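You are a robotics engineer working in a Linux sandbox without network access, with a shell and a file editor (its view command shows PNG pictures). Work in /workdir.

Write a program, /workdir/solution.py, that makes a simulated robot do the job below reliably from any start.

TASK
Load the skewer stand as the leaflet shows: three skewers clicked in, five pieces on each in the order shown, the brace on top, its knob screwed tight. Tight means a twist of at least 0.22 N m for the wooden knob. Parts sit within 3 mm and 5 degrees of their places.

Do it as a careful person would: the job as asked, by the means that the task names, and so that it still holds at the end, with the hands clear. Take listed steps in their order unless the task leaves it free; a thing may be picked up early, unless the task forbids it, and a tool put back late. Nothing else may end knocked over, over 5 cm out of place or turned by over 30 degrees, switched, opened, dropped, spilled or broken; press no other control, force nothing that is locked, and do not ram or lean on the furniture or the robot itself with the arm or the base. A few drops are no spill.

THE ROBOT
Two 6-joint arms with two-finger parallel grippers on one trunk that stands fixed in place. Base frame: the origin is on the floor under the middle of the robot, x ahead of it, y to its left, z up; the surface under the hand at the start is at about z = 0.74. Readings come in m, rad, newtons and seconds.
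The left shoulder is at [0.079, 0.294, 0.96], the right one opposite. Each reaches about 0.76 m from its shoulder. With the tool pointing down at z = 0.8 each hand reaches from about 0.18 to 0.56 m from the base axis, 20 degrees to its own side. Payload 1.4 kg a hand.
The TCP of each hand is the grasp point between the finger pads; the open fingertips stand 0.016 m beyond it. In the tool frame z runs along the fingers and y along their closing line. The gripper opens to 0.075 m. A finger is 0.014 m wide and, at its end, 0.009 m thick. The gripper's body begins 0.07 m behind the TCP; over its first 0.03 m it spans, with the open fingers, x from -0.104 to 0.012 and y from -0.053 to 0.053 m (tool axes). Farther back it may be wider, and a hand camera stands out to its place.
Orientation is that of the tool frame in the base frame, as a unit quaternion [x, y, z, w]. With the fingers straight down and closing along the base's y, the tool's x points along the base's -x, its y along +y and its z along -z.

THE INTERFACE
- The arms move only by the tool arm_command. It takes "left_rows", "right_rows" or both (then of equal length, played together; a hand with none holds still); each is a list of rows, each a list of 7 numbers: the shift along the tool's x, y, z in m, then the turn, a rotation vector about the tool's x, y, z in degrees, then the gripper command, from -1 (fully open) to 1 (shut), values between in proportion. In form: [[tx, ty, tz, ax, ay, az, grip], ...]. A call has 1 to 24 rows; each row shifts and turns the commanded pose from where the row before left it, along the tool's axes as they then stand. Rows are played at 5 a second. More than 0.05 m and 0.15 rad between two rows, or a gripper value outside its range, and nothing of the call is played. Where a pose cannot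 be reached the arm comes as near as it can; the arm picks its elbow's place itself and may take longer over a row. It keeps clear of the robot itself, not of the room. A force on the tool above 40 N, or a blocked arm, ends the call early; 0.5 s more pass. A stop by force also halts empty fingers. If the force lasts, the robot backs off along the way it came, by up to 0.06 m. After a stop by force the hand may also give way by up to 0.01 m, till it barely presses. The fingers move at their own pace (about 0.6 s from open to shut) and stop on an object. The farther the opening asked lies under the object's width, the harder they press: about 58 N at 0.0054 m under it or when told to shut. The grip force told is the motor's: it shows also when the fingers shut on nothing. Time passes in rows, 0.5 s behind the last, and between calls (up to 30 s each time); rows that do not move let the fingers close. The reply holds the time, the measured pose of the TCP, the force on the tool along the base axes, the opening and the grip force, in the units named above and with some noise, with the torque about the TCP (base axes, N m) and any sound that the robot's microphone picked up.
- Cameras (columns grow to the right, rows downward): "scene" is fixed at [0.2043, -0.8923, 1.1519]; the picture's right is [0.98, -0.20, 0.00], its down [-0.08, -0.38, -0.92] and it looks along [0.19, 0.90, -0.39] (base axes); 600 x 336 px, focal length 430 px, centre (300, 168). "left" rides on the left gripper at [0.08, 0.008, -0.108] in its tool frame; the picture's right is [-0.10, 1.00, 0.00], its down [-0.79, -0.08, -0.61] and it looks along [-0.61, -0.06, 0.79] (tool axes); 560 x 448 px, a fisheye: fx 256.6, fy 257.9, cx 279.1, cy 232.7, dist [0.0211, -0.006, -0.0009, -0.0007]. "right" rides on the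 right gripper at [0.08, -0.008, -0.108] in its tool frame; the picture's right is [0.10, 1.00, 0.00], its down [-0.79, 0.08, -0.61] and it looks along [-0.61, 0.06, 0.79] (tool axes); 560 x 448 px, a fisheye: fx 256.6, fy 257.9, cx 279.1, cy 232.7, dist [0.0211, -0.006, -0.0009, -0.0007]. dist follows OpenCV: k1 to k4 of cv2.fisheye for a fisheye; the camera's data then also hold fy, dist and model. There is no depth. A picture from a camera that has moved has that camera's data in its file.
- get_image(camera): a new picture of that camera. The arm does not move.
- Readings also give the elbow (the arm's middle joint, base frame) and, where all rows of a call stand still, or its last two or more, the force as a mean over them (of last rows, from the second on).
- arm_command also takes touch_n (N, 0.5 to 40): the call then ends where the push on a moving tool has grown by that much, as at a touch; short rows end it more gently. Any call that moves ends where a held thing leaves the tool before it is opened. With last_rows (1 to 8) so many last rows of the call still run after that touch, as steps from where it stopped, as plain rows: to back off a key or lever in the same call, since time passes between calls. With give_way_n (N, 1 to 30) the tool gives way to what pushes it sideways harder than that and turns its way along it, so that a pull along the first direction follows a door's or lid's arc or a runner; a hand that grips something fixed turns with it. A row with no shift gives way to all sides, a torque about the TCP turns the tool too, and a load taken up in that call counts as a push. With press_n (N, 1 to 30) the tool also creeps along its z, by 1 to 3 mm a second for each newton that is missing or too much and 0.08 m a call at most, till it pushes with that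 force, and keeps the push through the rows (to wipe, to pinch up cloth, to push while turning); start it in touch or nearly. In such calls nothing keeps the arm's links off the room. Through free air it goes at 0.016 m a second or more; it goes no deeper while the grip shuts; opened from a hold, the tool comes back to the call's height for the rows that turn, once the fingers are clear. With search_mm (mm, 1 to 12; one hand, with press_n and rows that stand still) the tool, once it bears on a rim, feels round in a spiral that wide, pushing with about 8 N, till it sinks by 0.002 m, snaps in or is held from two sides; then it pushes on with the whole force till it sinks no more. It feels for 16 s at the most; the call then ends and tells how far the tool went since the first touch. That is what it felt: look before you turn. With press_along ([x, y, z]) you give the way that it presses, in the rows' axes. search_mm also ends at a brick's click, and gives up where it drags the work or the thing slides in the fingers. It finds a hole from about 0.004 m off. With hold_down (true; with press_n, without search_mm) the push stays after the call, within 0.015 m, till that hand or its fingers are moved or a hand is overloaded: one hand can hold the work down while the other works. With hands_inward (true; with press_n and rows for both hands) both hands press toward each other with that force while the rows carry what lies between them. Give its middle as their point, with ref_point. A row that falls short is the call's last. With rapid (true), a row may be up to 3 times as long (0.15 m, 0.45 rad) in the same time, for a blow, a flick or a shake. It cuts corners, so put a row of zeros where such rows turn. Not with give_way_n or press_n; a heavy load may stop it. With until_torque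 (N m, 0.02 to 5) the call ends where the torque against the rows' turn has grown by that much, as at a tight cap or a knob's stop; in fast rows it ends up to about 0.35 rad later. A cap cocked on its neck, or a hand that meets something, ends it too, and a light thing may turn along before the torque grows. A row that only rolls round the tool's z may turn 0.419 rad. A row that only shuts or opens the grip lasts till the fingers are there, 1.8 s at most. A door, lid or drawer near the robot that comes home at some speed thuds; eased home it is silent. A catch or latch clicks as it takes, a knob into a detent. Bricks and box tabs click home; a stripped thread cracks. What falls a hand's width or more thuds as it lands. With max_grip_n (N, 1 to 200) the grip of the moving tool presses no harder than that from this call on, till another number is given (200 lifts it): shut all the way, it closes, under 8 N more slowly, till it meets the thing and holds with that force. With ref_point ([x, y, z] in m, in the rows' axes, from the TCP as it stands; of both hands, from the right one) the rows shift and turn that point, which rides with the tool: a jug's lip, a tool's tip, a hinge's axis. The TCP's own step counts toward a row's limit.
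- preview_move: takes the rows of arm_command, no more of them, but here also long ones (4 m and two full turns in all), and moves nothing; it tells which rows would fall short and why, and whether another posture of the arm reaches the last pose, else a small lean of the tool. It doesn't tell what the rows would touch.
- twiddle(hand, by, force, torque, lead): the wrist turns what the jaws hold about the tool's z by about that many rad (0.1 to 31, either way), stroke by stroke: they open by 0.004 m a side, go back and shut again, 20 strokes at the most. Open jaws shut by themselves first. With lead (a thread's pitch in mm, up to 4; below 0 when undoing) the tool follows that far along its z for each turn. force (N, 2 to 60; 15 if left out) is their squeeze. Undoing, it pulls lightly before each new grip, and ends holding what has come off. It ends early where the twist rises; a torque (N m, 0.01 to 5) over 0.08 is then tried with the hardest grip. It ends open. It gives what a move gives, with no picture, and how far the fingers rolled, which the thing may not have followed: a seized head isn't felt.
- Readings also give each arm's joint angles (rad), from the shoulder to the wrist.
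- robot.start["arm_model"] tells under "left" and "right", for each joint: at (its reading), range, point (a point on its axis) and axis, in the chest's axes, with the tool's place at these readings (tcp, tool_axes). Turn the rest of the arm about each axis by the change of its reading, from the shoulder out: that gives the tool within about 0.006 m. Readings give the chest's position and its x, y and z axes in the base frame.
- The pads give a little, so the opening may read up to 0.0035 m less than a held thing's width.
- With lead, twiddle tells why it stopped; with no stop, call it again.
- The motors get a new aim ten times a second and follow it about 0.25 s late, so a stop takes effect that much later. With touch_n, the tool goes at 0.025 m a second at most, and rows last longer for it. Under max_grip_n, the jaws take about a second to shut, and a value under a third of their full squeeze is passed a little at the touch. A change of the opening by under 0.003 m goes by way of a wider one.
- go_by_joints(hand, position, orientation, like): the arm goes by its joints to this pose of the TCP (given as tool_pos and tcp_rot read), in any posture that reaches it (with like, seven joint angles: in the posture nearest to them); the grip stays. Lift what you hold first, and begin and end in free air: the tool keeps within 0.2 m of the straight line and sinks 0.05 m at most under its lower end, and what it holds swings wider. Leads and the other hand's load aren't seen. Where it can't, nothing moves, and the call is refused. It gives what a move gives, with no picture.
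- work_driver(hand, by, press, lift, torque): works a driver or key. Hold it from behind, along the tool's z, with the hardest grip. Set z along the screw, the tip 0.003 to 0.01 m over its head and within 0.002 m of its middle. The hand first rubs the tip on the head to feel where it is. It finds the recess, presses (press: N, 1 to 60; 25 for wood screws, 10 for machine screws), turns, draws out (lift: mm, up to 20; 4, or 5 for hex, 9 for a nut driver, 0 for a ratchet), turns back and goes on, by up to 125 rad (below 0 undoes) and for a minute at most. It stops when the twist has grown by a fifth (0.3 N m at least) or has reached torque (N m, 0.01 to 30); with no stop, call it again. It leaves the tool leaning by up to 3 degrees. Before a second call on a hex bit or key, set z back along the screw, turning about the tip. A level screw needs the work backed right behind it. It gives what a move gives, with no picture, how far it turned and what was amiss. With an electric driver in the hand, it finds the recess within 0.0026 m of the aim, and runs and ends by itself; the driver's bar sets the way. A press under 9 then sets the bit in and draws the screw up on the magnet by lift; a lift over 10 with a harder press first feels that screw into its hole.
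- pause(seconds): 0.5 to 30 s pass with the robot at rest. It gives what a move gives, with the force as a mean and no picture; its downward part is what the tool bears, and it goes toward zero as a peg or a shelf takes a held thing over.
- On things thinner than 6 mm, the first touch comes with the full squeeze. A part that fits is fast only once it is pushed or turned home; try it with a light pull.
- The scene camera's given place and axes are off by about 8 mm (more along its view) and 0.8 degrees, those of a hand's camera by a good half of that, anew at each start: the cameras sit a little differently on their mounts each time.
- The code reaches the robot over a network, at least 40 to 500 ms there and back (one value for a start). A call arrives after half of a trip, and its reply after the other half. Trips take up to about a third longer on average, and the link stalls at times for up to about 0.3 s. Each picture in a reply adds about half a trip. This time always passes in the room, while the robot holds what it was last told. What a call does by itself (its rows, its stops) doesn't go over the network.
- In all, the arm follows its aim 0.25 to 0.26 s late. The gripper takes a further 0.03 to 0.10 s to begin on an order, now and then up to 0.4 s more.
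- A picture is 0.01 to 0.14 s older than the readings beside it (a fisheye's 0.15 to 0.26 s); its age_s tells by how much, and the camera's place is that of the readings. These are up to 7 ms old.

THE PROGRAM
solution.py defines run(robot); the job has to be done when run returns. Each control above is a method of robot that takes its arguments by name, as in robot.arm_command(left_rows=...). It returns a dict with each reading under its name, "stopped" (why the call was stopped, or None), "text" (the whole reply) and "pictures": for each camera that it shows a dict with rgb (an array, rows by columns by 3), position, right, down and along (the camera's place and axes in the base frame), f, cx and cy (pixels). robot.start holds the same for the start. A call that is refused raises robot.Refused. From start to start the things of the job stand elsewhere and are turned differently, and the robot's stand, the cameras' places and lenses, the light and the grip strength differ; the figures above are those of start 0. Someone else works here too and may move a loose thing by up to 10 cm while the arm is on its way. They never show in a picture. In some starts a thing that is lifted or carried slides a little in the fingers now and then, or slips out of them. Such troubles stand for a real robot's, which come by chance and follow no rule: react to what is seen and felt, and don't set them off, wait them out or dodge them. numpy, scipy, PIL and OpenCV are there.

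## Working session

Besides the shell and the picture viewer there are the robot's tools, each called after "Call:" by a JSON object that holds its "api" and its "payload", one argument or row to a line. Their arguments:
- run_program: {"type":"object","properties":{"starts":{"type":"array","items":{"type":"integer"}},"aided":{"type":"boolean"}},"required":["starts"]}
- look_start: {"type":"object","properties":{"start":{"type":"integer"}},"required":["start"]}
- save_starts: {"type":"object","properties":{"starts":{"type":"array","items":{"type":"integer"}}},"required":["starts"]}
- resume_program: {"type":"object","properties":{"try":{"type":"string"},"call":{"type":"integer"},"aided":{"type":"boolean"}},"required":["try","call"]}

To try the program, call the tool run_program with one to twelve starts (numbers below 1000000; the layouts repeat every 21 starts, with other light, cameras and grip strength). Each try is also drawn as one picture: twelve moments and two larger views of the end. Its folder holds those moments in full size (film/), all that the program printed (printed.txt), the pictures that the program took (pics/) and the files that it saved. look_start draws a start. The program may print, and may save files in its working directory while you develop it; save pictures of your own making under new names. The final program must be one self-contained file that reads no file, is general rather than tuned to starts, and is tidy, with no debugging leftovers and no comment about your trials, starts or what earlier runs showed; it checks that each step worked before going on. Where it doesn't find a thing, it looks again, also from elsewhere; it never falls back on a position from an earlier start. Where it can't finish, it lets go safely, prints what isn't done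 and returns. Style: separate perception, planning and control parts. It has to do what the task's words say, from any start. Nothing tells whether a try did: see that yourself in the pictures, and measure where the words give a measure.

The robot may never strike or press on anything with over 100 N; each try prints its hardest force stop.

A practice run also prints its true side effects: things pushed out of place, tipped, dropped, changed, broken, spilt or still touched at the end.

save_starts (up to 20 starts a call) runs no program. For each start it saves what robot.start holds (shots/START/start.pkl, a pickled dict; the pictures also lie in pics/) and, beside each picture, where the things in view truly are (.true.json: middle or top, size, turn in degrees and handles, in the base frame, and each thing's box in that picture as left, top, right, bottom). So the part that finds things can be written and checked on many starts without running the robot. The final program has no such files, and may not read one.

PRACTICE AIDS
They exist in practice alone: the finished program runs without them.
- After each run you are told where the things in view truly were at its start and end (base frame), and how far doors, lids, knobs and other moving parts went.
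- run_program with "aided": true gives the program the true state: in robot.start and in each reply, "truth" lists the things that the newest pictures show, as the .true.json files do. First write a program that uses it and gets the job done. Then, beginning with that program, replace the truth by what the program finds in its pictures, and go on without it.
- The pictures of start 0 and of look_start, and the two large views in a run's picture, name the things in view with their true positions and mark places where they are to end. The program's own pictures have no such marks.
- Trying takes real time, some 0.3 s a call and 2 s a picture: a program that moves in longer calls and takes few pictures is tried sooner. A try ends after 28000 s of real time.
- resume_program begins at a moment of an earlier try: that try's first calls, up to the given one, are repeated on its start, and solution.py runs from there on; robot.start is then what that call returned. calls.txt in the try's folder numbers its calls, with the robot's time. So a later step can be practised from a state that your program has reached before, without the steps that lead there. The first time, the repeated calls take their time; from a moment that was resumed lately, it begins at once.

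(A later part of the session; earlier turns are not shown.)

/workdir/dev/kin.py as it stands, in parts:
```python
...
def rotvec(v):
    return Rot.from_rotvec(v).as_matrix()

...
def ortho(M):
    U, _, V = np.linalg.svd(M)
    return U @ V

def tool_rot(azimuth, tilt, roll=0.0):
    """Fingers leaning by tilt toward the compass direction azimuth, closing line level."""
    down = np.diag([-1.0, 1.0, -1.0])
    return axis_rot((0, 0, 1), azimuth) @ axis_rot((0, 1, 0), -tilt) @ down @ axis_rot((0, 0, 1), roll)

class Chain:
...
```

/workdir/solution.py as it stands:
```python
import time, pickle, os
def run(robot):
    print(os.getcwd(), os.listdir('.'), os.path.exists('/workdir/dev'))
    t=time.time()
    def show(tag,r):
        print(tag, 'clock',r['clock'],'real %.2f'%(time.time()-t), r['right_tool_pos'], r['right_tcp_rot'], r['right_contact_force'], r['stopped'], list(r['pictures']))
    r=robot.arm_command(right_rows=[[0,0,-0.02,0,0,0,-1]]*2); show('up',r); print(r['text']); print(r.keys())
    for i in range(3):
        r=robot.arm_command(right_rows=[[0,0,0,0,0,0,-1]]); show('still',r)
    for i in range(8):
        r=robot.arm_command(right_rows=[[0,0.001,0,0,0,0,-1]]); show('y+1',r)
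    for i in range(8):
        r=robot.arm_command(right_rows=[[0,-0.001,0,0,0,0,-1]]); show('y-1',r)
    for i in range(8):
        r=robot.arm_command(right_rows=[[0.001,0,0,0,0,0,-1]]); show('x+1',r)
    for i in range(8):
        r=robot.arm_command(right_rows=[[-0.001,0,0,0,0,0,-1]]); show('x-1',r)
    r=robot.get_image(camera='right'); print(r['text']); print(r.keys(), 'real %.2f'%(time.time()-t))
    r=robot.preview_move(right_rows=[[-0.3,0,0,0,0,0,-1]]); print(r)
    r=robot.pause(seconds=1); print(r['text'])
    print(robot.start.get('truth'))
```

```bash
cd /workdir; cat > dev/base.py <<'E'
import time, pickle, os
class Rec:
    def __init__(s, robot):
        s._r=robot; s.start=robot.start; s.Refused=robot.Refused; s.log=[('start',{},robot.start)]; s.tag=''
    def __getattr__(s,n):
        f=getattr(s._r,n)
        def g(**k):
            r=f(**k); s.log.append((n,dict(k,tag=s.tag),r)); return r
        return g
    def save(s): pickle.dump(s.log,open('log.pkl','wb'))

class Arm:
    def __init__(s, robot, side, state):
        s.robot, s.side, s.state = robot, side, state
        s.chain=Chain(pickle.load(open('/workdir/shots/0/start.pkl','rb'))['arm_model'][side], np.array([0,0,0.96]))
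        s.grip=-1.0
    @property
    def p(s): return np.array(s.state[s.side+'_tool_pos'])
    @property
    def R(s): return Rot.from_quat(s.state[s.side+'_tcp_rot']).as_matrix()
    @property
    def gap(s): return s.state[s.side+'_finger_gap']
    def rows(s, rows, **k):
        r=s.robot.arm_command(**{s.side+'_rows':[[float(x) for x in w] for w in rows]},**k)
        s.state.update(r); s.last=r
        if r['stopped']: print('STOP',s.side,r['stopped'])
        return r
    def path(s, ways, step=0.04, turn=0.14):
        p,R=s.p,s.R; rows=[]
        for P,Q in ways:
            Q=R if Q is None else Q; P=np.array(P,float)
            w=Rot.from_matrix(R.T@Q).as_rotvec()
            n=max(1,int(np.ceil(max(np.linalg.norm(P-p)/step,np.linalg.norm(w)/turn))))
            d=(P-p)/n
            for i in range(n):
                rows.append([*(R.T@d),*np.degrees(w/n),s.grip]); R=R@rotvec(w/n)
            p=P
        return rows
    def go(s, P, Q=None, fix=0, step=0.04, via=(), **k):
        Q=s.R if Q is None else Q
        rows=s.path([*via,(P,Q)],step)
        for i in range(0,len(rows),24):
            r=s.rows(rows[i:i+24],**k)
            if r['stopped']: return r
        for _ in range(fix):
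            if np.linalg.norm(s.p-P)<0.0007: break
            r=s.rows(s.path([(P,Q)]))
        return r
    def jaw(s, gap, n=1, **k):
        s.grip=float(np.clip(1-2*gap/0.075,-1,1))
        return s.rows([[0,0,0,0,0,0,s.grip]]*n,**k)
    def look(s, tag=''):
        s.robot.tag=tag
        r=s.robot.get_image(camera=s.side); s.robot.tag=''
        return r['pictures'][s.side]
    def info(s,tag):
        st=s.state
        print(tag,s.side,'t',st['clock'],s.p,st[s.side+'_contact_force'],'gap',s.gap,st[s.side+'_grip_force'],st['stopped'],[l for l in st['text'].split('\n') if not l.startswith(('left_','right_','chest','clock')) and 'allow a turn' not in l])
D=np.radians
def run(robot):
    robot=Rec(robot); st=dict(robot.start)
    try: main(robot,Arm(robot,'left',st),Arm(robot,'right',st))
    finally: robot.save()
E
cat > dev/e2.py <<'E'
def main(robot,L,R):
    def v(A,p,az,t,tag,roll=0):
        Q=tool_rot(D(az),D(t),D(roll)); A.go(np.array(p),Q,fix=1); print(tag,(A.p-p).round(4),np.degrees(Rot.from_matrix(Q.T@A.R).as_rotvec()).round(1)); A.look(tag)
    v(R,[0.30,-0.146,0.99],0,0,'a')
    v(R,[0.40,-0.12,0.99],0,10,'b')
    v(R,[0.40,-0.12,0.96],30,10,'c')
    v(R,[0.40,-0.17,0.96],30,30,'d')
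    v(R,[0.35,-0.17,0.96],30,45,'e')
    v(R,[0.33,-0.25,0.96],60,20,'f')
    v(R,[0.30,-0.38,0.96],0,0,'g')
    v(R,[0.28,-0.38,0.85],0,0,'brace')
    v(R,[0.28,-0.38,0.82],0,20,'brace2')
    v(R,[0.33,-0.38,0.86],0,30,'skew')
    v(R,[0.33,-0.38,0.90],-20,30,'skew2')
    v(R,[0.33,-0.38,0.97],0,10,'h')
    v(R,[0.45,-0.25,0.97],0,10,'knob')
    v(R,[0.50,-0.22,0.86],10,20,'knob2')
    v(R,[0.52,-0.22,0.97],10,25,'leaf')
    v(R,[0.56,-0.18,0.95],0,30,'leaf2')
    v(R,[0.45,-0.2,0.99],0,20,'i')
    v(R,[0.28,-0.42,0.98],0,0,'j')
    for g in [0.05,0.03,0.01,0.0]:
        R.jaw(g); R.info('gap'); R.look('gap')
    v(L,[0.40,0.15,0.96],-20,0,'la')
    v(L,[0.42,0.15,0.82],-20,0,'lb')
    v(L,[0.42,0.15,0.82],-20,30,'lc')
    v(L,[0.42,0.15,0.82],-20,45,'ld')
    v(L,[0.40,0.05,0.96],-40,35,'le')
    v(L,[0.395,-0.068,0.96],-48,35,'lf')
    v(L,[0.395,-0.172,0.96],-55,45,'lg')
    v(L,[0.305,-0.12,0.96],-60,35,'lh')
    for g in [0.05,0.03,0.01,0.0]:
        L.jaw(g); L.info('gap'); L.look('gap')
E
cat dev/kin.py dev/base.py dev/e2.py > solution.py
```

```text
(no output)
```

Call:
{"api": "run_program", "payload": {
  "starts": [0],
  "aided": true
}}

```text
start 0: the program ran to its end; ended at 97 s after 94 calls; force stops 0; side effects: none; picture: runs/005_start0/film.png
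truly, at the start (base frame, m): skewer stand middle [0.365, -0.12, 0.831], turned -90.0 degrees; three-armed brace middle [0.282, -0.38, 0.773], turned -94.0 degrees; red onion piece middle [0.273, 0.31, 0.749], turned -139.0 degrees; red onion piece middle [0.554, 0.164, 0.754], turned 95.0 degrees; red onion piece middle [0.523, -0.075, 0.749], turned 141.0 degrees; pork cube middle [0.387, 0.277, 0.753], turned -17.0 degrees; pork cube middle [0.504, 0.086, 0.763], turned -90.0 degrees; pork cube middle [0.433, 0.21, 0.763], turned -72.0 degrees; pickle chunk middle [0.332, 0.233, 0.759], turned 105.0 degrees; pickle chunk middle [0.421, 0.028, 0.749], turned 18.0 degrees; pickle chunk middle [0.501, 0.169, 0.759], turned -7.0 degrees; smoked sausage chunk middle [0.532, 0.03, 0.756], turned -173.0 degrees; smoked sausage chunk middle [0.436, 0.083, 0.761], turned 81.0 degrees; smoked sausage chunk middle [0.444, 0.149, 0.761], turned -100.0 degrees; pineapple chunk middle [0.213, 0.287, 0.75], turned 79.0 degrees; pineapple chunk middle [0.469, 0.277, 0.75], turned -141.0 degrees
truly, at the end (base frame, m): skewer stand middle [0.365, -0.12, 0.831], turned -90.0 degrees; three-armed brace middle [0.282, -0.38, 0.773], turned -94.0 degrees; red onion piece middle [0.273, 0.31, 0.749], turned -139.0 degrees; red onion piece middle [0.554, 0.164, 0.754], turned 95.0 degrees; red onion piece middle [0.523, -0.075, 0.749], turned 141.0 degrees; pork cube middle [0.387, 0.277, 0.753], turned -17.0 degrees; pork cube middle [0.504, 0.086, 0.763], turned -90.0 degrees; pork cube middle [0.433, 0.21, 0.763], turned -72.0 degrees; pickle chunk middle [0.332, 0.233, 0.759], turned 105.0 degrees; pickle chunk middle [0.421, 0.028, 0.749], turned 18.0 degrees; pickle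 chunk middle [0.501, 0.169, 0.759], turned -7.0 degrees; smoked sausage chunk middle [0.532, 0.03, 0.756], turned -173.0 degrees; smoked sausage chunk middle [0.436, 0.083, 0.761], turned 81.0 degrees; smoked sausage chunk middle [0.444, 0.149, 0.761], turned -100.0 degrees; pineapple chunk middle [0.213, 0.287, 0.75], turned 79.0 degrees; pineapple chunk middle [0.469, 0.277, 0.75], turned -141.0 degrees
a [ 0.0005 -0.0009  0.0011] [ 0.  -0.1 -0.2]
b [0.0019 0.0006 0.002 ] [-0.1 -0.6  0.4]
c [ 0.0016  0.     -0.0031] [ 0.   0.2 -0.2]
d [-0.0014 -0.0006 -0.0011] [-0.2  0.2  0.3]
e [-0.0003  0.0007  0.0018] [ 0.  -0.4 -0.3]
f [0.0015 0.0007 0.0008] [-0.   0.   0.1]
g [ 0.0016 -0.0005  0.0014] [ 0.3 -0.3 -0.2]
brace [-0.0014  0.0003 -0.0008] [0.  0.5 0.6]
brace2 [-0.0014 -0.0004 -0.0015] [-0.2  0.3 -0.3]
skew [0.0032 0.0001 0.004 ] [-0.  -1.1 -0.1]
skew2 [0.0013 0.0004 0.0007] [-0.3 -0.3  0.1]
h [ 0.0004 -0.0006  0.0006] [ 0.2  0.  -0. ]
knob [0.     0.0007 0.0005] [0.  0.1 0. ]
knob2 [-0.0015 -0.0001 -0.0027] [0.4 0.1 0. ]
leaf [-0.0001  0.0022  0.001 ] [-0.3  0.  -0.4]
leaf2 [ 0.     -0.0005  0.0008] [ 0.1 -0.2  0.3]
i [-0.0004  0.     -0.002 ] [ 0.3  0.3 -0.1]
j [-0.0005  0.0017  0.0005] [-0.1 -0.2 -0.2]
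gap right t 58.3 [ 0.2789 -0.4191  0.9804] [-0.5, -0.4, 0.5] gap 0.0502 0.1 None []
gap right t 60.1 [ 0.2788 -0.4192  0.9803] [0.4, -0.4, 1.2] gap 0.0297 0.0 None []
gap right t 61.9 [ 0.2787 -0.4192  0.9803] [0.3, -0.3, 0.6] gap 0.01 0.1 None []
gap right t 63.7 [ 0.2786 -0.4192  0.9803] [0.4, 0.2, -0.3] gap 0.0002 44.8 None []
la [0.0011 0.001  0.0008] [-0.1 -0.5  0. ]
lb [-0.0006 -0.0005 -0.0019] [0.1 0.1 0.1]
lc [-0.0005  0.0009 -0.0007] [ 0.2 -0.1 -0. ]
ld [ 0.     -0.0004  0.0013] [-0.  -0.6  0. ]
le [-0.0012 -0.0017  0.0002] [0.1 0.2 0.4]
lf [ 0.0004 -0.0014  0.0012] [ 0.  -0.2  0. ]
lg [-0.0004  0.0002 -0.0011] [-0.4  0.2 -0.2]
lh [-0.0008  0.0001 -0.002 ] [0.2 0.4 0.2]
gap left t 91.0 [ 0.3034 -0.1195  0.9574] [0.2, 0.3, -0.2] gap 0.0501 0.1 None []
gap left t 92.8 [ 0.3024 -0.1191  0.9577] [0.7, -1.4, 0.0] gap 0.03 0.1 None []
gap left t 94.5 [ 0.3017 -0.118   0.957 ] [0.6, -0.8, 0.7] gap 0.0103 0.1 None []
gap left t 96.3 [ 0.3015 -0.1175  0.9566] [0.4, -0.2, 0.5] gap 0.0001 44.8 None []
```

```bash
cd /workdir; cat > dev/u.py <<'E'
import pickle,glob,cv2,numpy as np
def load(n):
    d=glob.glob(f'/workdir/runs/{int(n):03d}_*')[0]
    return pickle.load(open(d+'/log.pkl','rb'))
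def pics(log):
    out=[];st=dict(log[0][2])
    for n,k,r in log[1:]:
        if n=='get_image':
            p=dict(r['pictures'][k['camera']]);p['tag']=k.get('tag');p['side']=k['camera'];p['state']=dict(st);p['truth']=r.get('truth');out.append(p)
        elif 'clock' in r: st.update(r)
    return out
def sheet(ims,name,cols=3,labels=None,scale=1):
    ims=[np.ascontiguousarray(i[...,::-1]) for i in ims]
    if scale!=1: ims=[cv2.resize(i,None,fx=scale,fy=scale,interpolation=cv2.INTER_CUBIC if scale>1 else cv2.INTER_AREA) for i in ims]
    H=max(i.shape[0] for i in ims);W=max(i.shape[1] for i in ims)
    ims=[cv2.copyMakeBorder(i,0,H-i.shape[0],0,W-i.shape[1],0) for i in ims]
    if labels:
        for i,l in zip(ims,labels): cv2.putText(i,str(l),(3,16),0,0.55,(0,255,255),1,cv2.LINE_AA)
    while len(ims)%cols: ims.append(ims[0]*0)
    cv2.imwrite(f'/workdir/v/{name}.png',np.vstack([np.hstack(ims[i:i+cols]) for i in range(0,len(ims),cols)]))
E
cd dev; python3 -c "
from u import *
P=pics(load(5))
print([(i,p['tag']) for i,p in enumerate(P)])
s=[2,4,7,8,9,10,13,14,15]
sheet([P[i]['rgb'] for i in s],'a',3,[P[i]['tag'] for i in s])
s=[23,24,25,27,28,29,31,33,21]
sheet([P[i]['rgb'] for i in s],'b',3,[P[i]['tag'] for i in s])
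print(set(t['name'] for p in P for t in (p['truth'] or [])))
"
```

```text
[(0, 'a'), (1, 'b'), (2, 'c'), (3, 'd'), (4, 'e'), (5, 'f'), (6, 'g'), (7, 'brace'), (8, 'brace2'), (9, 'skew'), (10, 'skew2'), (11, 'h'), (12, 'knob'), (13, 'knob2'), (14, 'leaf'), (15, 'leaf2'), (16, 'i'), (17, 'j'), (18, 'gap'), (19, 'gap'), (20, 'gap'), (21, 'gap'), (22, 'la'), (23, 'lb'), (24, 'lc'), (25, 'ld'), (26, 'le'), (27, 'lf'), (28, 'lg'), (29, 'lh'), (30, 'gap'), (31, 'gap'), (32, 'gap'), (33, 'gap')]
{'pineapple chunk', 'pork cube', 'three-armed brace', 'red onion piece', 'skewer stand', 'pickle chunk', 'smoked sausage chunk'}
```

View /workdir/v/a.png

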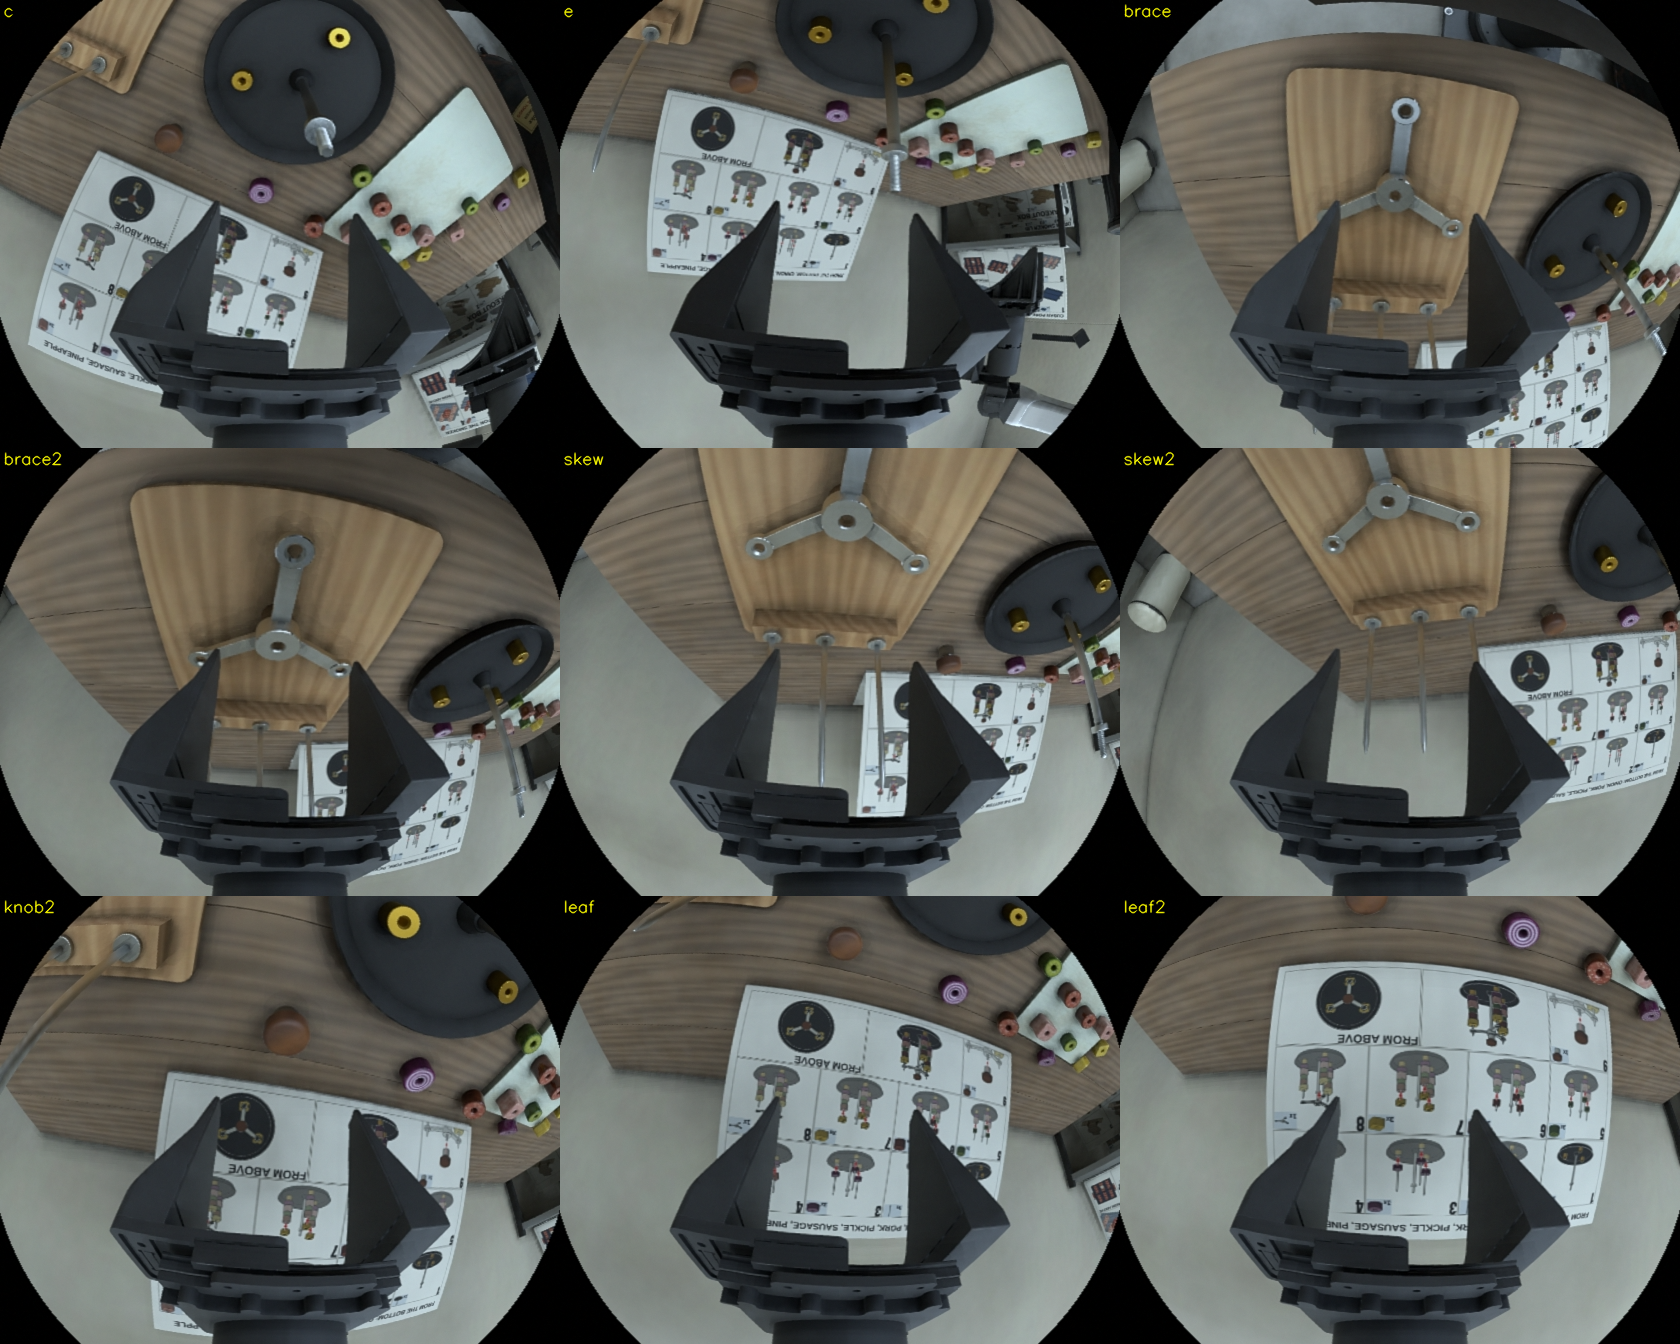

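View /workdir/v/b.png

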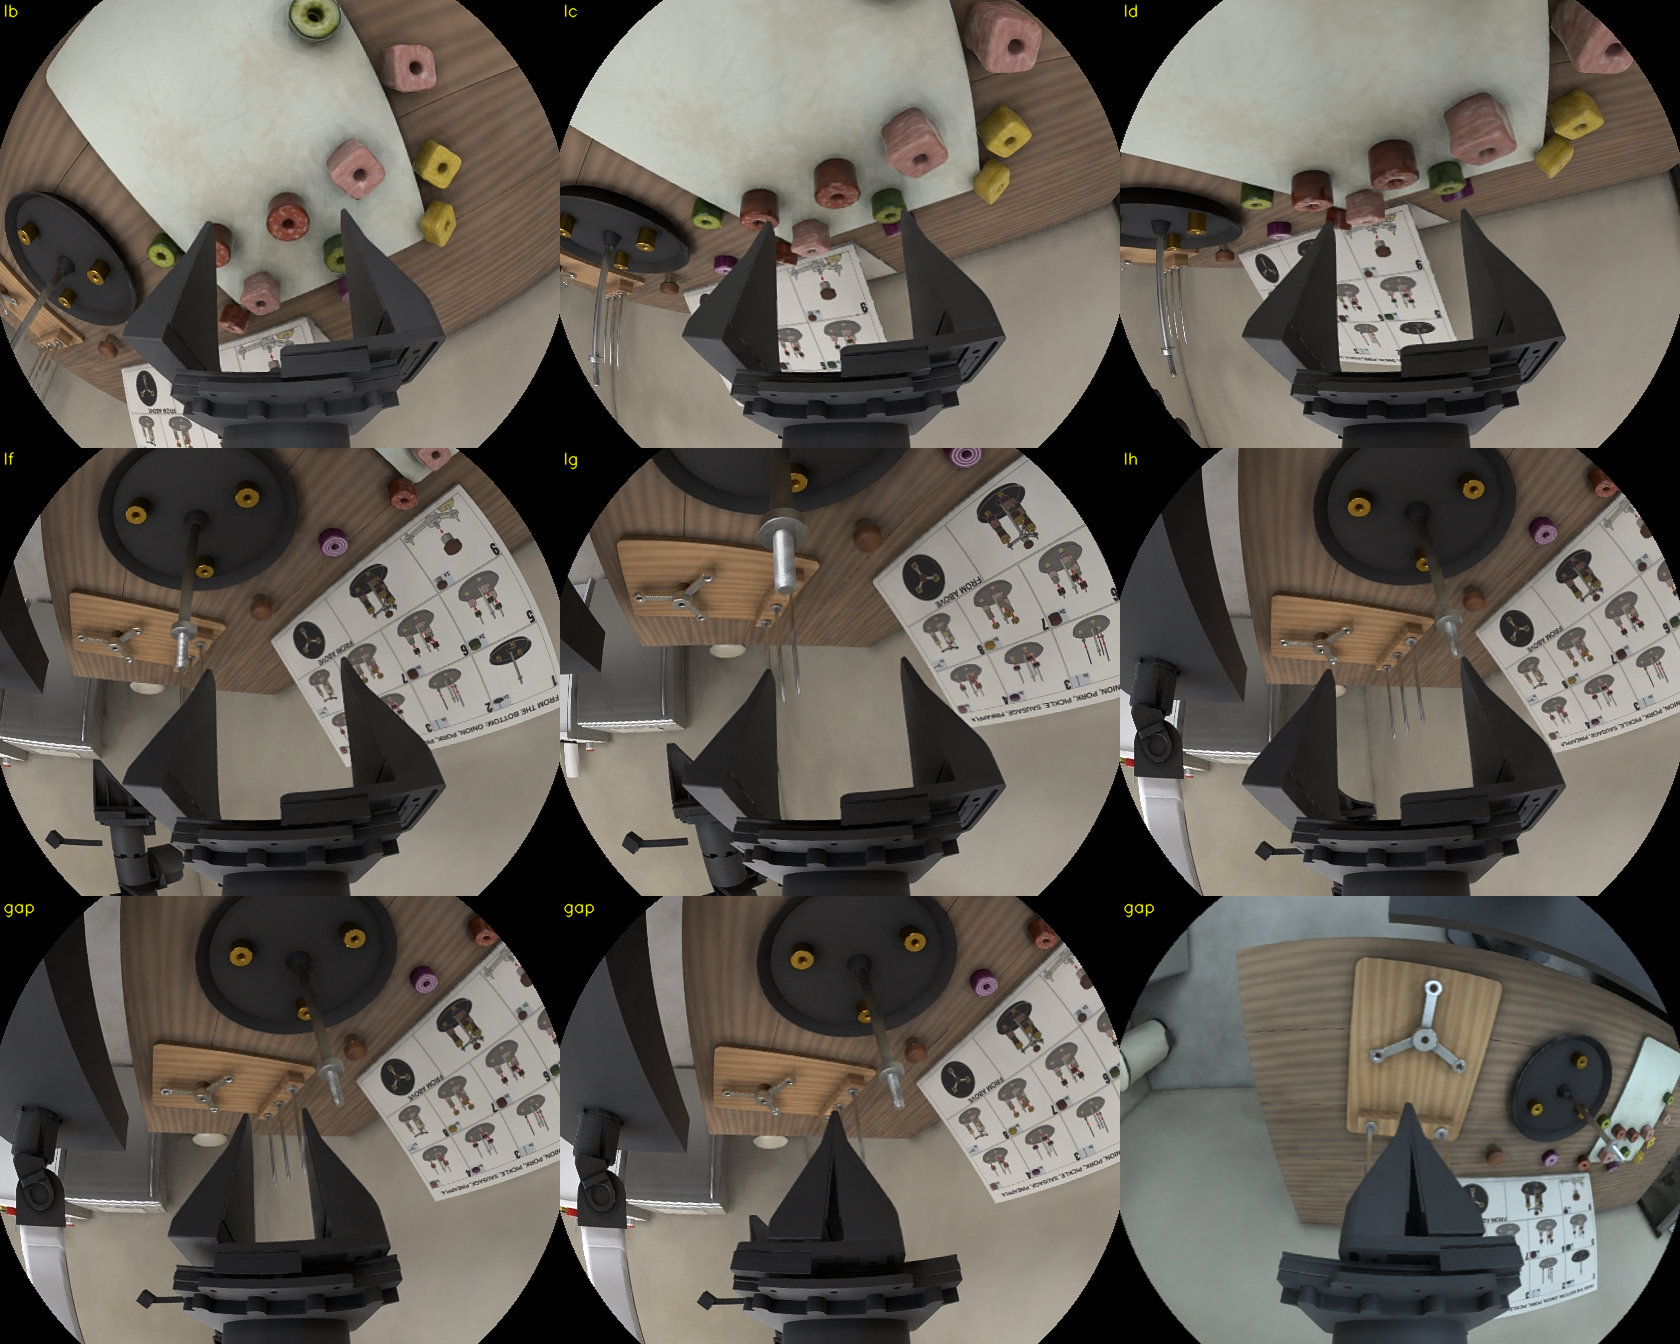

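```bash
cd /workdir/dev; python3 -c "
from u import *
P=pics(load(5))
def c(i,x,y,r=50): return cv2.resize(P[i]['rgb'][max(0,y-r):y+r,max(0,x-r):x+r][::-1,::-1],(450,450),interpolation=cv2.INTER_CUBIC)
sheet([c(15,228,103,40),c(15,365,115,45),c(15,460,130,40),c(13,243,228,40),c(8,280,160,90),c(28,222,100,55),c(13,95,50,55),c(13,285,135,35),c(13,403,35,35),c(9,265,260,90),c(24,45,300,100),c(25,330,150,80)],'a',4)
"
```

```text
(no output)
```

View /workdir/v/a.png

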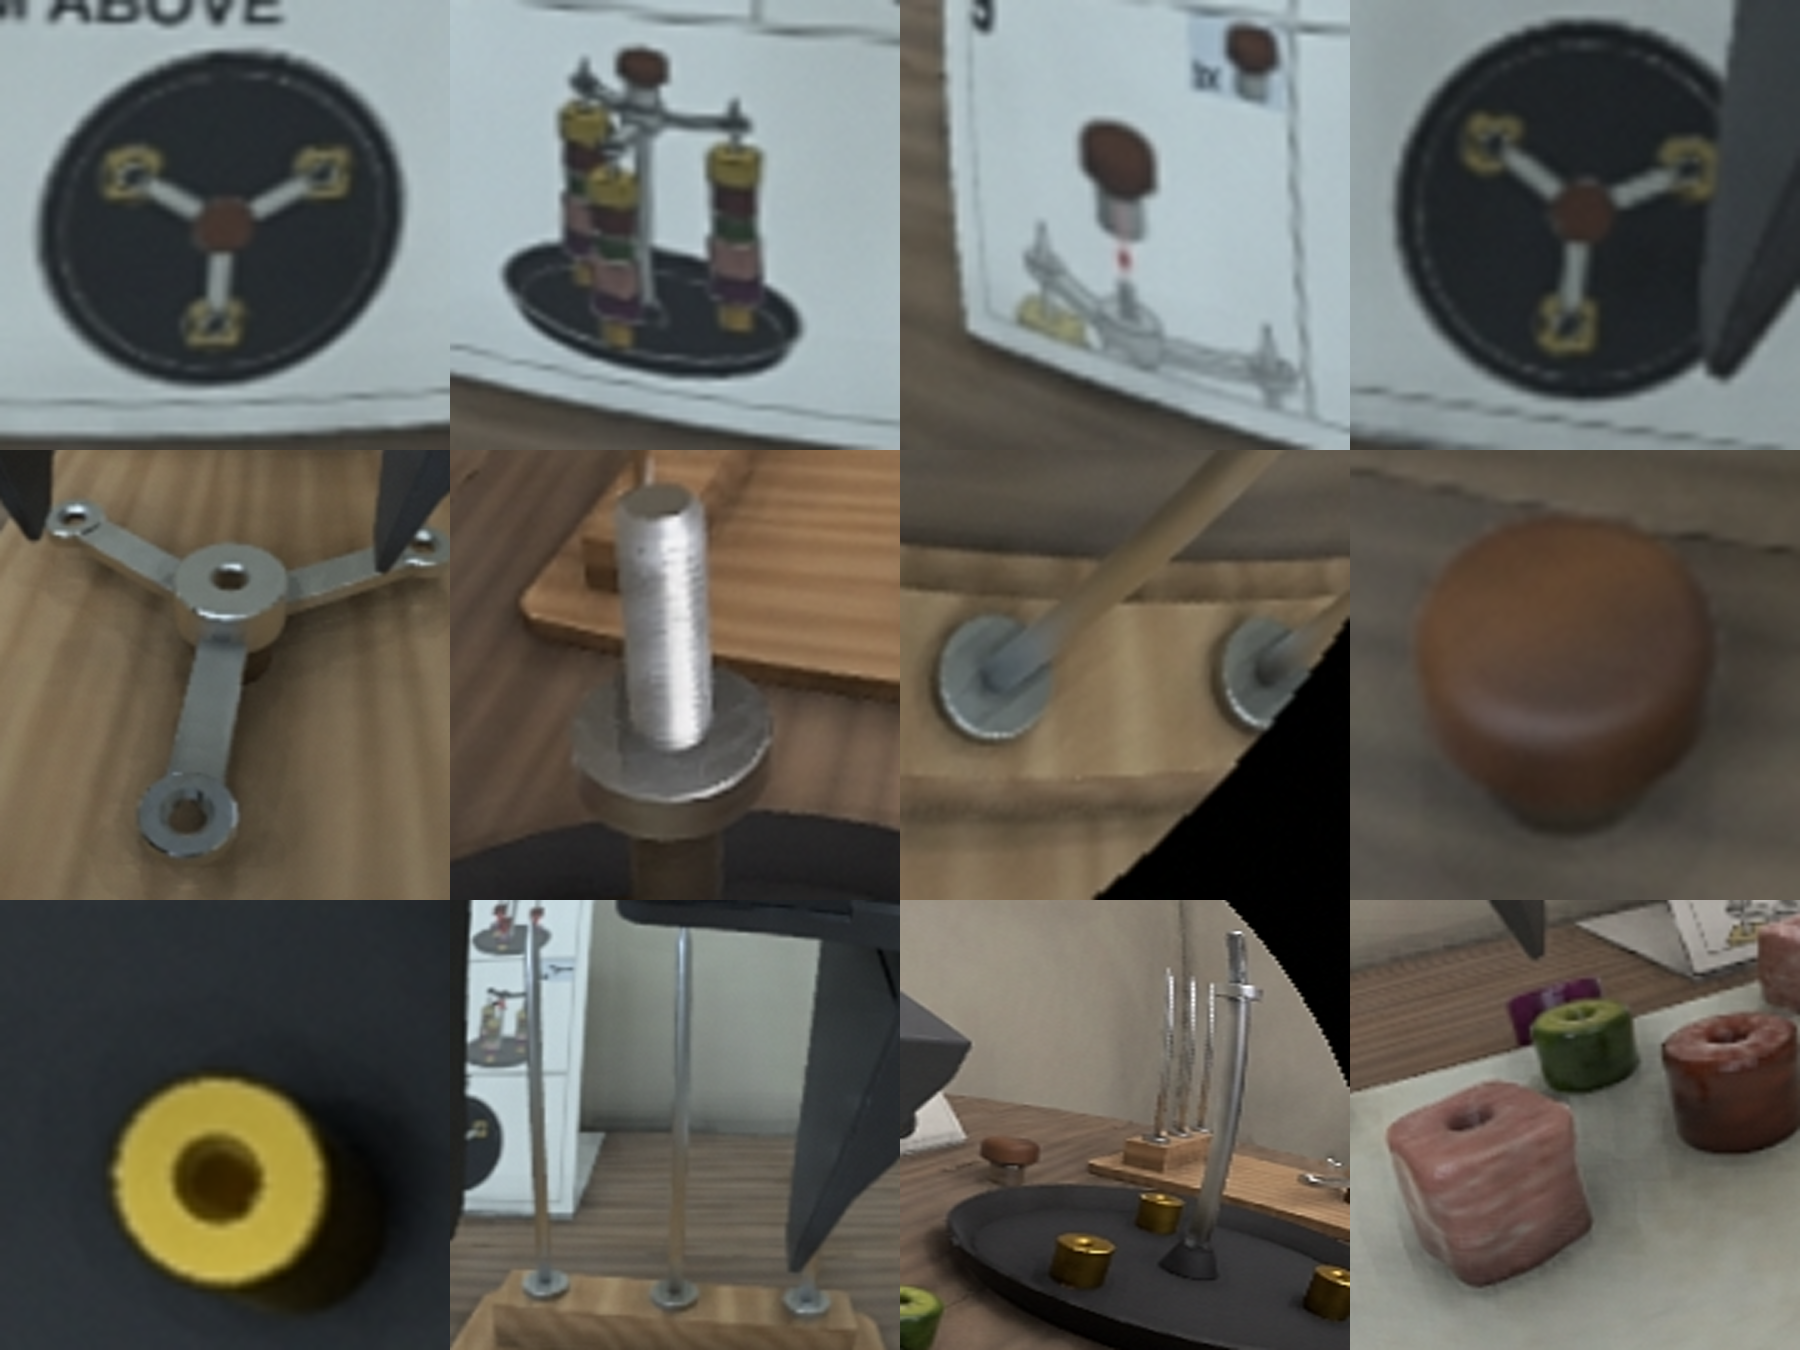

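```bash
cd /workdir/dev; cat > cam.py <<'E'
import cv2
class View:
    def __init__(self, pic):
        self.rgb = np.asarray(pic['rgb'])
        self.p = np.array(pic['position'], float)
        self.R = ortho(np.array([pic['right'], pic['down'], pic['along']], float).T)
        self.f = np.array([pic['f'], pic.get('fy', pic['f'])])
        self.c = np.array([pic['cx'], pic['cy']])
        self.k = np.array(pic['dist']) if pic.get('model') == 'fisheye' else None
    def pix(self, X):
        r = np.hypot(X[..., 0], X[..., 1]) + 1e-12
        if self.k is None:
            return X[..., :2] / X[..., 2:] * self.f + self.c
        t = np.arctan2(r, X[..., 2]); s = t * t; k = self.k
        d = t * (1 + s * (k[0] + s * (k[1] + s * (k[2] + s * k[3]))))
        return X[..., :2] * (d / r)[..., None] * self.f + self.c
    def project(self, P):
        return self.pix((np.asarray(P) - self.p) @ self.R)
    def ray(self, uv):
        m = (np.asarray(uv, float) - self.c) / self.f
        d = np.linalg.norm(m, axis=-1) + 1e-12
        if self.k is None: t = np.arctan(d)
        else:
            t = d.copy(); k = self.k
            for _ in range(6):
                s = t * t
                t = d / (1 + s * (k[0] + s * (k[1] + s * (k[2] + s * k[3]))))
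        return np.concatenate([m * (np.sin(t) / d)[..., None], np.cos(t)[..., None]], -1) @ self.R.T
    def on_plane(self, uv, z):
        d = self.ray(uv)
        return self.p + d * ((z - self.p[2]) / d[..., 2])[..., None]
E
cat > lib0.py <<'E'
exec(open('/workdir/dev/kin.py').read()); exec(open('/workdir/dev/cam.py').read())
from u import *
E
python3 -c "
from lib0 import *
import json
P=pics(load(5))
ims=[]
for i in [1,4,7,23,25,27]:
    p=P[i];v=View(p);im=p['rgb'].copy()
    for t in p['truth']:
        u=v.project(np.array(t['centre']));cv2.circle(im,tuple(int(x) for x in u.round()),2,(0,255,255),-1)
        if 'box' in t: b=t['box'];cv2.rectangle(im,tuple(b[:2]),tuple(b[2:]),(255,0,255),1)
    ims.append(im)
sheet(ims,'a',3)
for s in range(6):
    st=pickle.load(open(f'../shots/{s}/start.pkl','rb'))
    for c in ['left','right']:
        p=st['pictures'][c];R=Rot.from_quat(st[c+'_tcp_rot']).as_matrix();v=View(p)
        print(s,c,p['f'],p['fy'],p['cx'],p['cy'],p['dist'],(R.T@(v.p-st[c+'_tool_pos'])).round(4),(R.T@v.R)[:,2].round(3))
"
```

```text
0 left 256.6 257.9 279.1 232.7 [ 0.0211 -0.006  -0.0009 -0.0007] [ 0.0792  0.0083 -0.1084] [-0.61  -0.061  0.79 ]
0 right 256.6 257.9 279.1 232.7 [ 0.0211 -0.006  -0.0009 -0.0007] [ 0.0804 -0.0072 -0.1086] [-0.608  0.058  0.792]
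1 left 256.6 257.9 279.1 232.7 [ 0.0211 -0.006  -0.0009 -0.0007] [ 0.0797  0.0083 -0.1083] [-0.608 -0.058  0.791]
1 right 256.6 257.9 279.1 232.7 [ 0.0211 -0.006  -0.0009 -0.0007] [ 0.0806 -0.0074 -0.1085] [-0.608  0.061  0.792]
2 left 256.6 257.9 279.1 232.7 [ 0.0211 -0.006  -0.0009 -0.0007] [ 0.0803  0.0074 -0.1083] [-0.609 -0.06   0.791]
2 right 256.6 257.9 279.1 232.7 [ 0.0211 -0.006  -0.0009 -0.0007] [ 0.0792 -0.0083 -0.1084] [-0.61   0.059  0.79 ]
3 left 256.6 257.9 279.1 232.7 [ 0.0211 -0.006  -0.0009 -0.0007] [ 0.0799  0.0088 -0.1084] [-0.61  -0.061  0.79 ]
3 right 256.6 257.9 279.1 232.7 [ 0.0211 -0.006  -0.0009 -0.0007] [ 0.0809 -0.0077 -0.1088] [-0.609  0.06   0.791]
4 left 256.6 257.9 279.1 232.7 [ 0.0211 -0.006  -0.0009 -0.0007] [ 0.0794  0.0078 -0.1078] [-0.611 -0.058  0.789]
4 right 256.6 257.9 279.1 232.7 [ 0.0211 -0.006  -0.0009 -0.0007] [ 0.0801 -0.0068 -0.1084] [-0.61   0.058  0.79 ]
5 left 256.6 257.9 279.1 232.7 [ 0.0211 -0.006  -0.0009 -0.0007] [ 0.0798  0.0071 -0.1079] [-0.609 -0.059  0.791]
5 right 256.6 257.9 279.1 232.7 [ 0.0211 -0.006  -0.0009 -0.0007] [ 0.0791 -0.0078 -0.1084] [-0.609  0.059  0.791]
```

View /workdir/v/a.png

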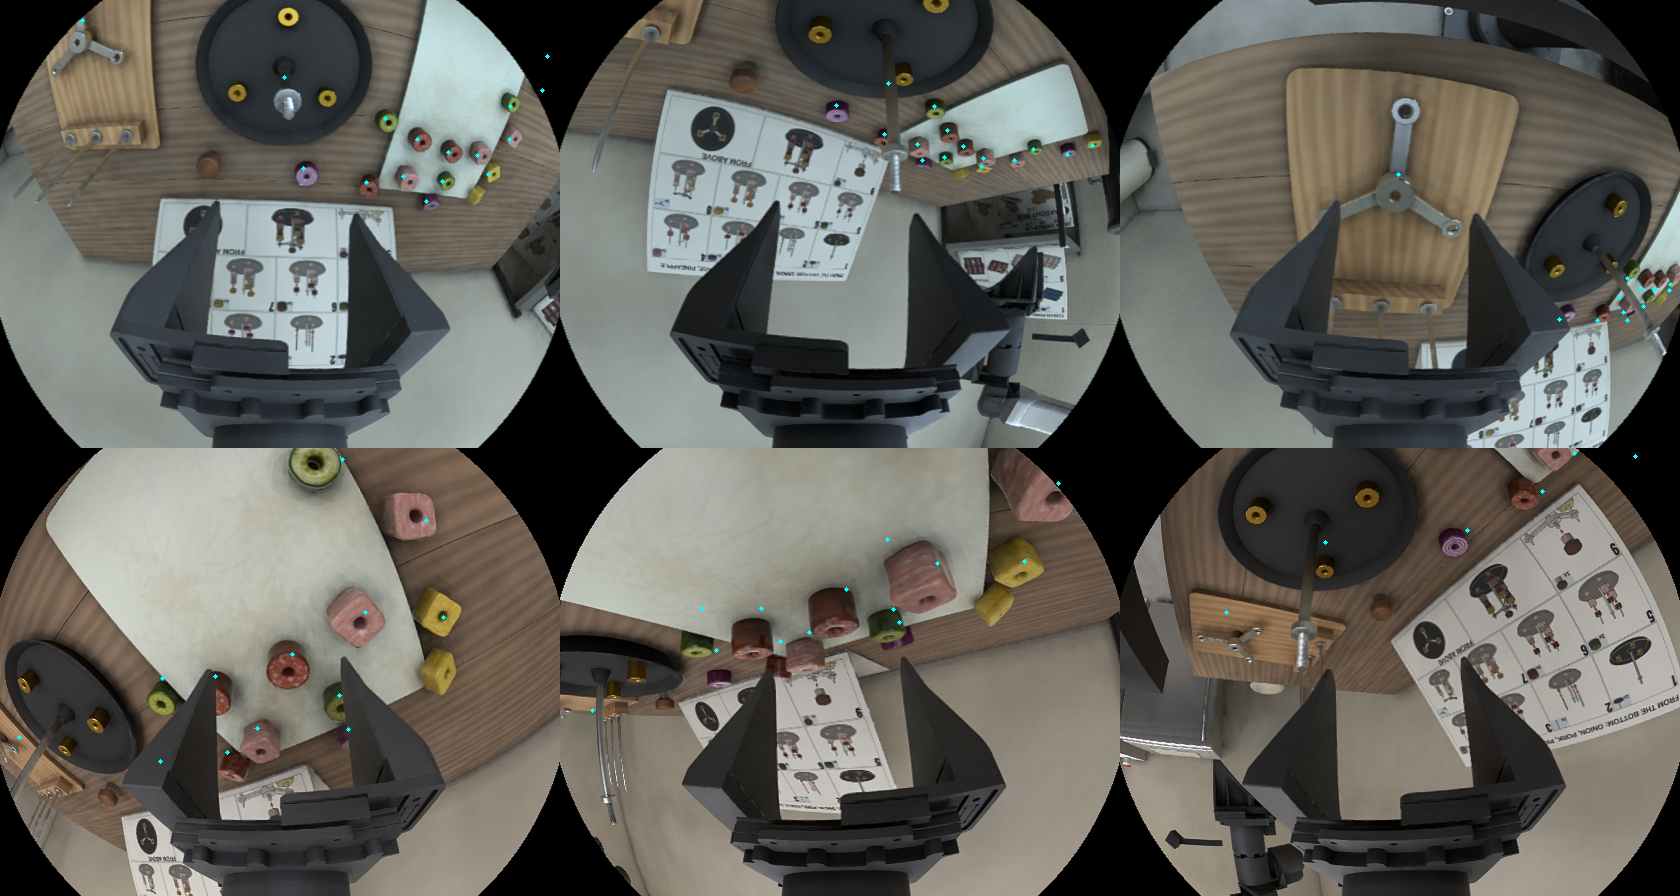

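```bash
cd /workdir/dev; python3 -c "import matplotlib; print(matplotlib.__version__)"; cat > col.py <<'E'
from lib0 import *
import json
def table_col(v):
    X,Y=np.meshgrid(np.arange(0.3,0.7,0.01),np.arange(-0.55,0.38,0.01));P=np.stack([X,Y,X*0+0.74],-1).reshape(-1,3)
    u=v.project(P).round().astype(int);h,w=v.rgb.shape[:2]
    ok=(u[:,0]>0)&(u[:,0]<w)&(u[:,1]>0)&(u[:,1]<h)
    c=v.rgb[u[ok,1],u[ok,0]].astype(float)+2
    l=np.log(c);a=l[:,0]-l[:,2]
    s=(a>0.2)&(a<0.75)&(c[:,0]>40)
    return np.median(c[s],0)
names=['red onion','pork','pickle','smoked','pineapple']
cols=[(200,0,200),(255,150,150),(0,200,0),(200,0,0),(220,200,0)]
out=np.full((2,700,700,3),255,np.uint8)
for s in range(40):
    st=pickle.load(open(f'../shots/{s}/start.pkl','rb'))
    for c in ['left','right']:
        v=View(st['pictures'][c]);tc=table_col(v)
        if s<14: print(s,c,tc,np.log(tc[0]/tc[1]).round(2),np.log(tc[1]/tc[2]).round(2),'grip',np.median(v.rgb[425:445,240:320].reshape(-1,3),0))
        L=np.log(v.rgb+2.0)-np.log(tc)
        def plot(px,col):
            a=px[:,0]-px[:,1];b=px[:,1]-px[:,2];l=px.mean(1)
            for i,(x,y) in enumerate([(a,b),(a,l)]):
                X=(250+x*400).astype(int).clip(0,699);Y=(450-y*(250 if i==0 else 250)-(100 if i else 0)).astype(int).clip(0,699);out[i,Y,X]=col
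        for t in json.load(open(f'../shots/{s}/pics/000_{c}.true.json'))['things']:
            for k,n in enumerate(names):
                if t['name'].startswith(n) and 'box' in t and t['box'][3]<205 and t['box'][2]-t['box'][0]>22:
                    b=np.array(t['box']);m=(b[:2]+b[2:])//2;r=((b[2:]-b[:2])*0.25).astype(int)
                    px=L[m[1]-r[1]:m[1]+r[1],m[0]-r[0]:m[0]+r[0]].reshape(-1,3);plot(px[::3],cols[k])
for o in out:
    for g in np.arange(-1,2,0.25):
        cv2.line(o,(int(250+g*400),0),(int(250+g*400),699),(200,200,200) if g else (0,0,0),1)
for i,o in enumerate(out):
    for g in np.arange(-2,2,0.25):
        y=int(450-g*250-100*i);cv2.line(o,(0,y),(699,y),(200,200,200) if g else (0,0,0),1)
sheet(list(out),'a',2)
E
python3 col.py
```

```text
0 left [103.  86.  71.] 0.18 0.19 grip [54. 54. 57.]
0 right [110. 101.  85.] 0.09 0.17 grip [51. 59. 66.]
1 left [137. 112.  86.] 0.2 0.26 grip [69. 70. 68.]
1 right [145. 113.  85.] 0.25 0.28 grip [68. 64. 62.]
2 left [119.  99.  84.] 0.18 0.16 grip [59. 58. 61.]
2 right [132.  109.5  93. ] 0.19 0.16 grip [70. 70. 75.]
3 left [120.  98.  76.] 0.2 0.25 grip [59. 60. 61.]
3 right [151. 117.  88.] 0.26 0.28 grip [62. 59. 58.]
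4 left [135. 109.  87.] 0.21 0.23 grip [60. 58. 59.]
4 right [149. 121.  96.] 0.21 0.23 grip [78. 76. 78.]
5 left [112.  92.  74.] 0.2 0.22 grip [61. 61. 62.]
5 right [122.  97.  76.] 0.23 0.24 grip [65. 64. 63.]
6 left [116.  96.  78.] 0.19 0.21 grip [54. 54. 55.]
6 right [119.  99.  81.] 0.18 0.2 grip [73. 73. 76.]
7 left [115.  91.  72.] 0.23 0.23 grip [57. 54. 54.]
7 right [131. 104.  83.] 0.23 0.23 grip [65. 63. 64.]
8 left [102.  83.  66.] 0.21 0.23 grip [50. 49. 50.]
8 right [136. 109.  84.] 0.22 0.26 grip [73. 71. 71.]
9 left [136. 110.  89.] 0.21 0.21 grip [72. 70. 71.]
9 right [122. 101.  82.] 0.19 0.21 grip [58. 59. 62.]
10 left [125.  98.  75.] 0.24 0.27 grip [62. 59. 57.]
10 right [131. 101.  79.] 0.26 0.25 grip [63. 59. 58.]
11 left [145. 115.  85.] 0.23 0.3 grip [75. 72. 69.]
11 right [156. 124.  91.] 0.23 0.31 grip [86. 85. 82.]
12 left [106.  84.  69.] 0.23 0.2 grip [47. 45. 47.]
12 right [106.  83.  65.] 0.24 0.24 grip [52. 49. 49.]
13 left [115.  96.  75.] 0.18 0.25 grip [63. 65. 66.]
13 right [108.  92.  73.] 0.16 0.23 grip [57. 61. 63.]Traceback (most recent call last):
  File "<string>", line 1, in <module>
    import matplotlib; print(matplotlib.__version__)
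    ^^^^^^^^^^^^^^^^^
ModuleNotFoundError: No module named 'matplotlib'
```

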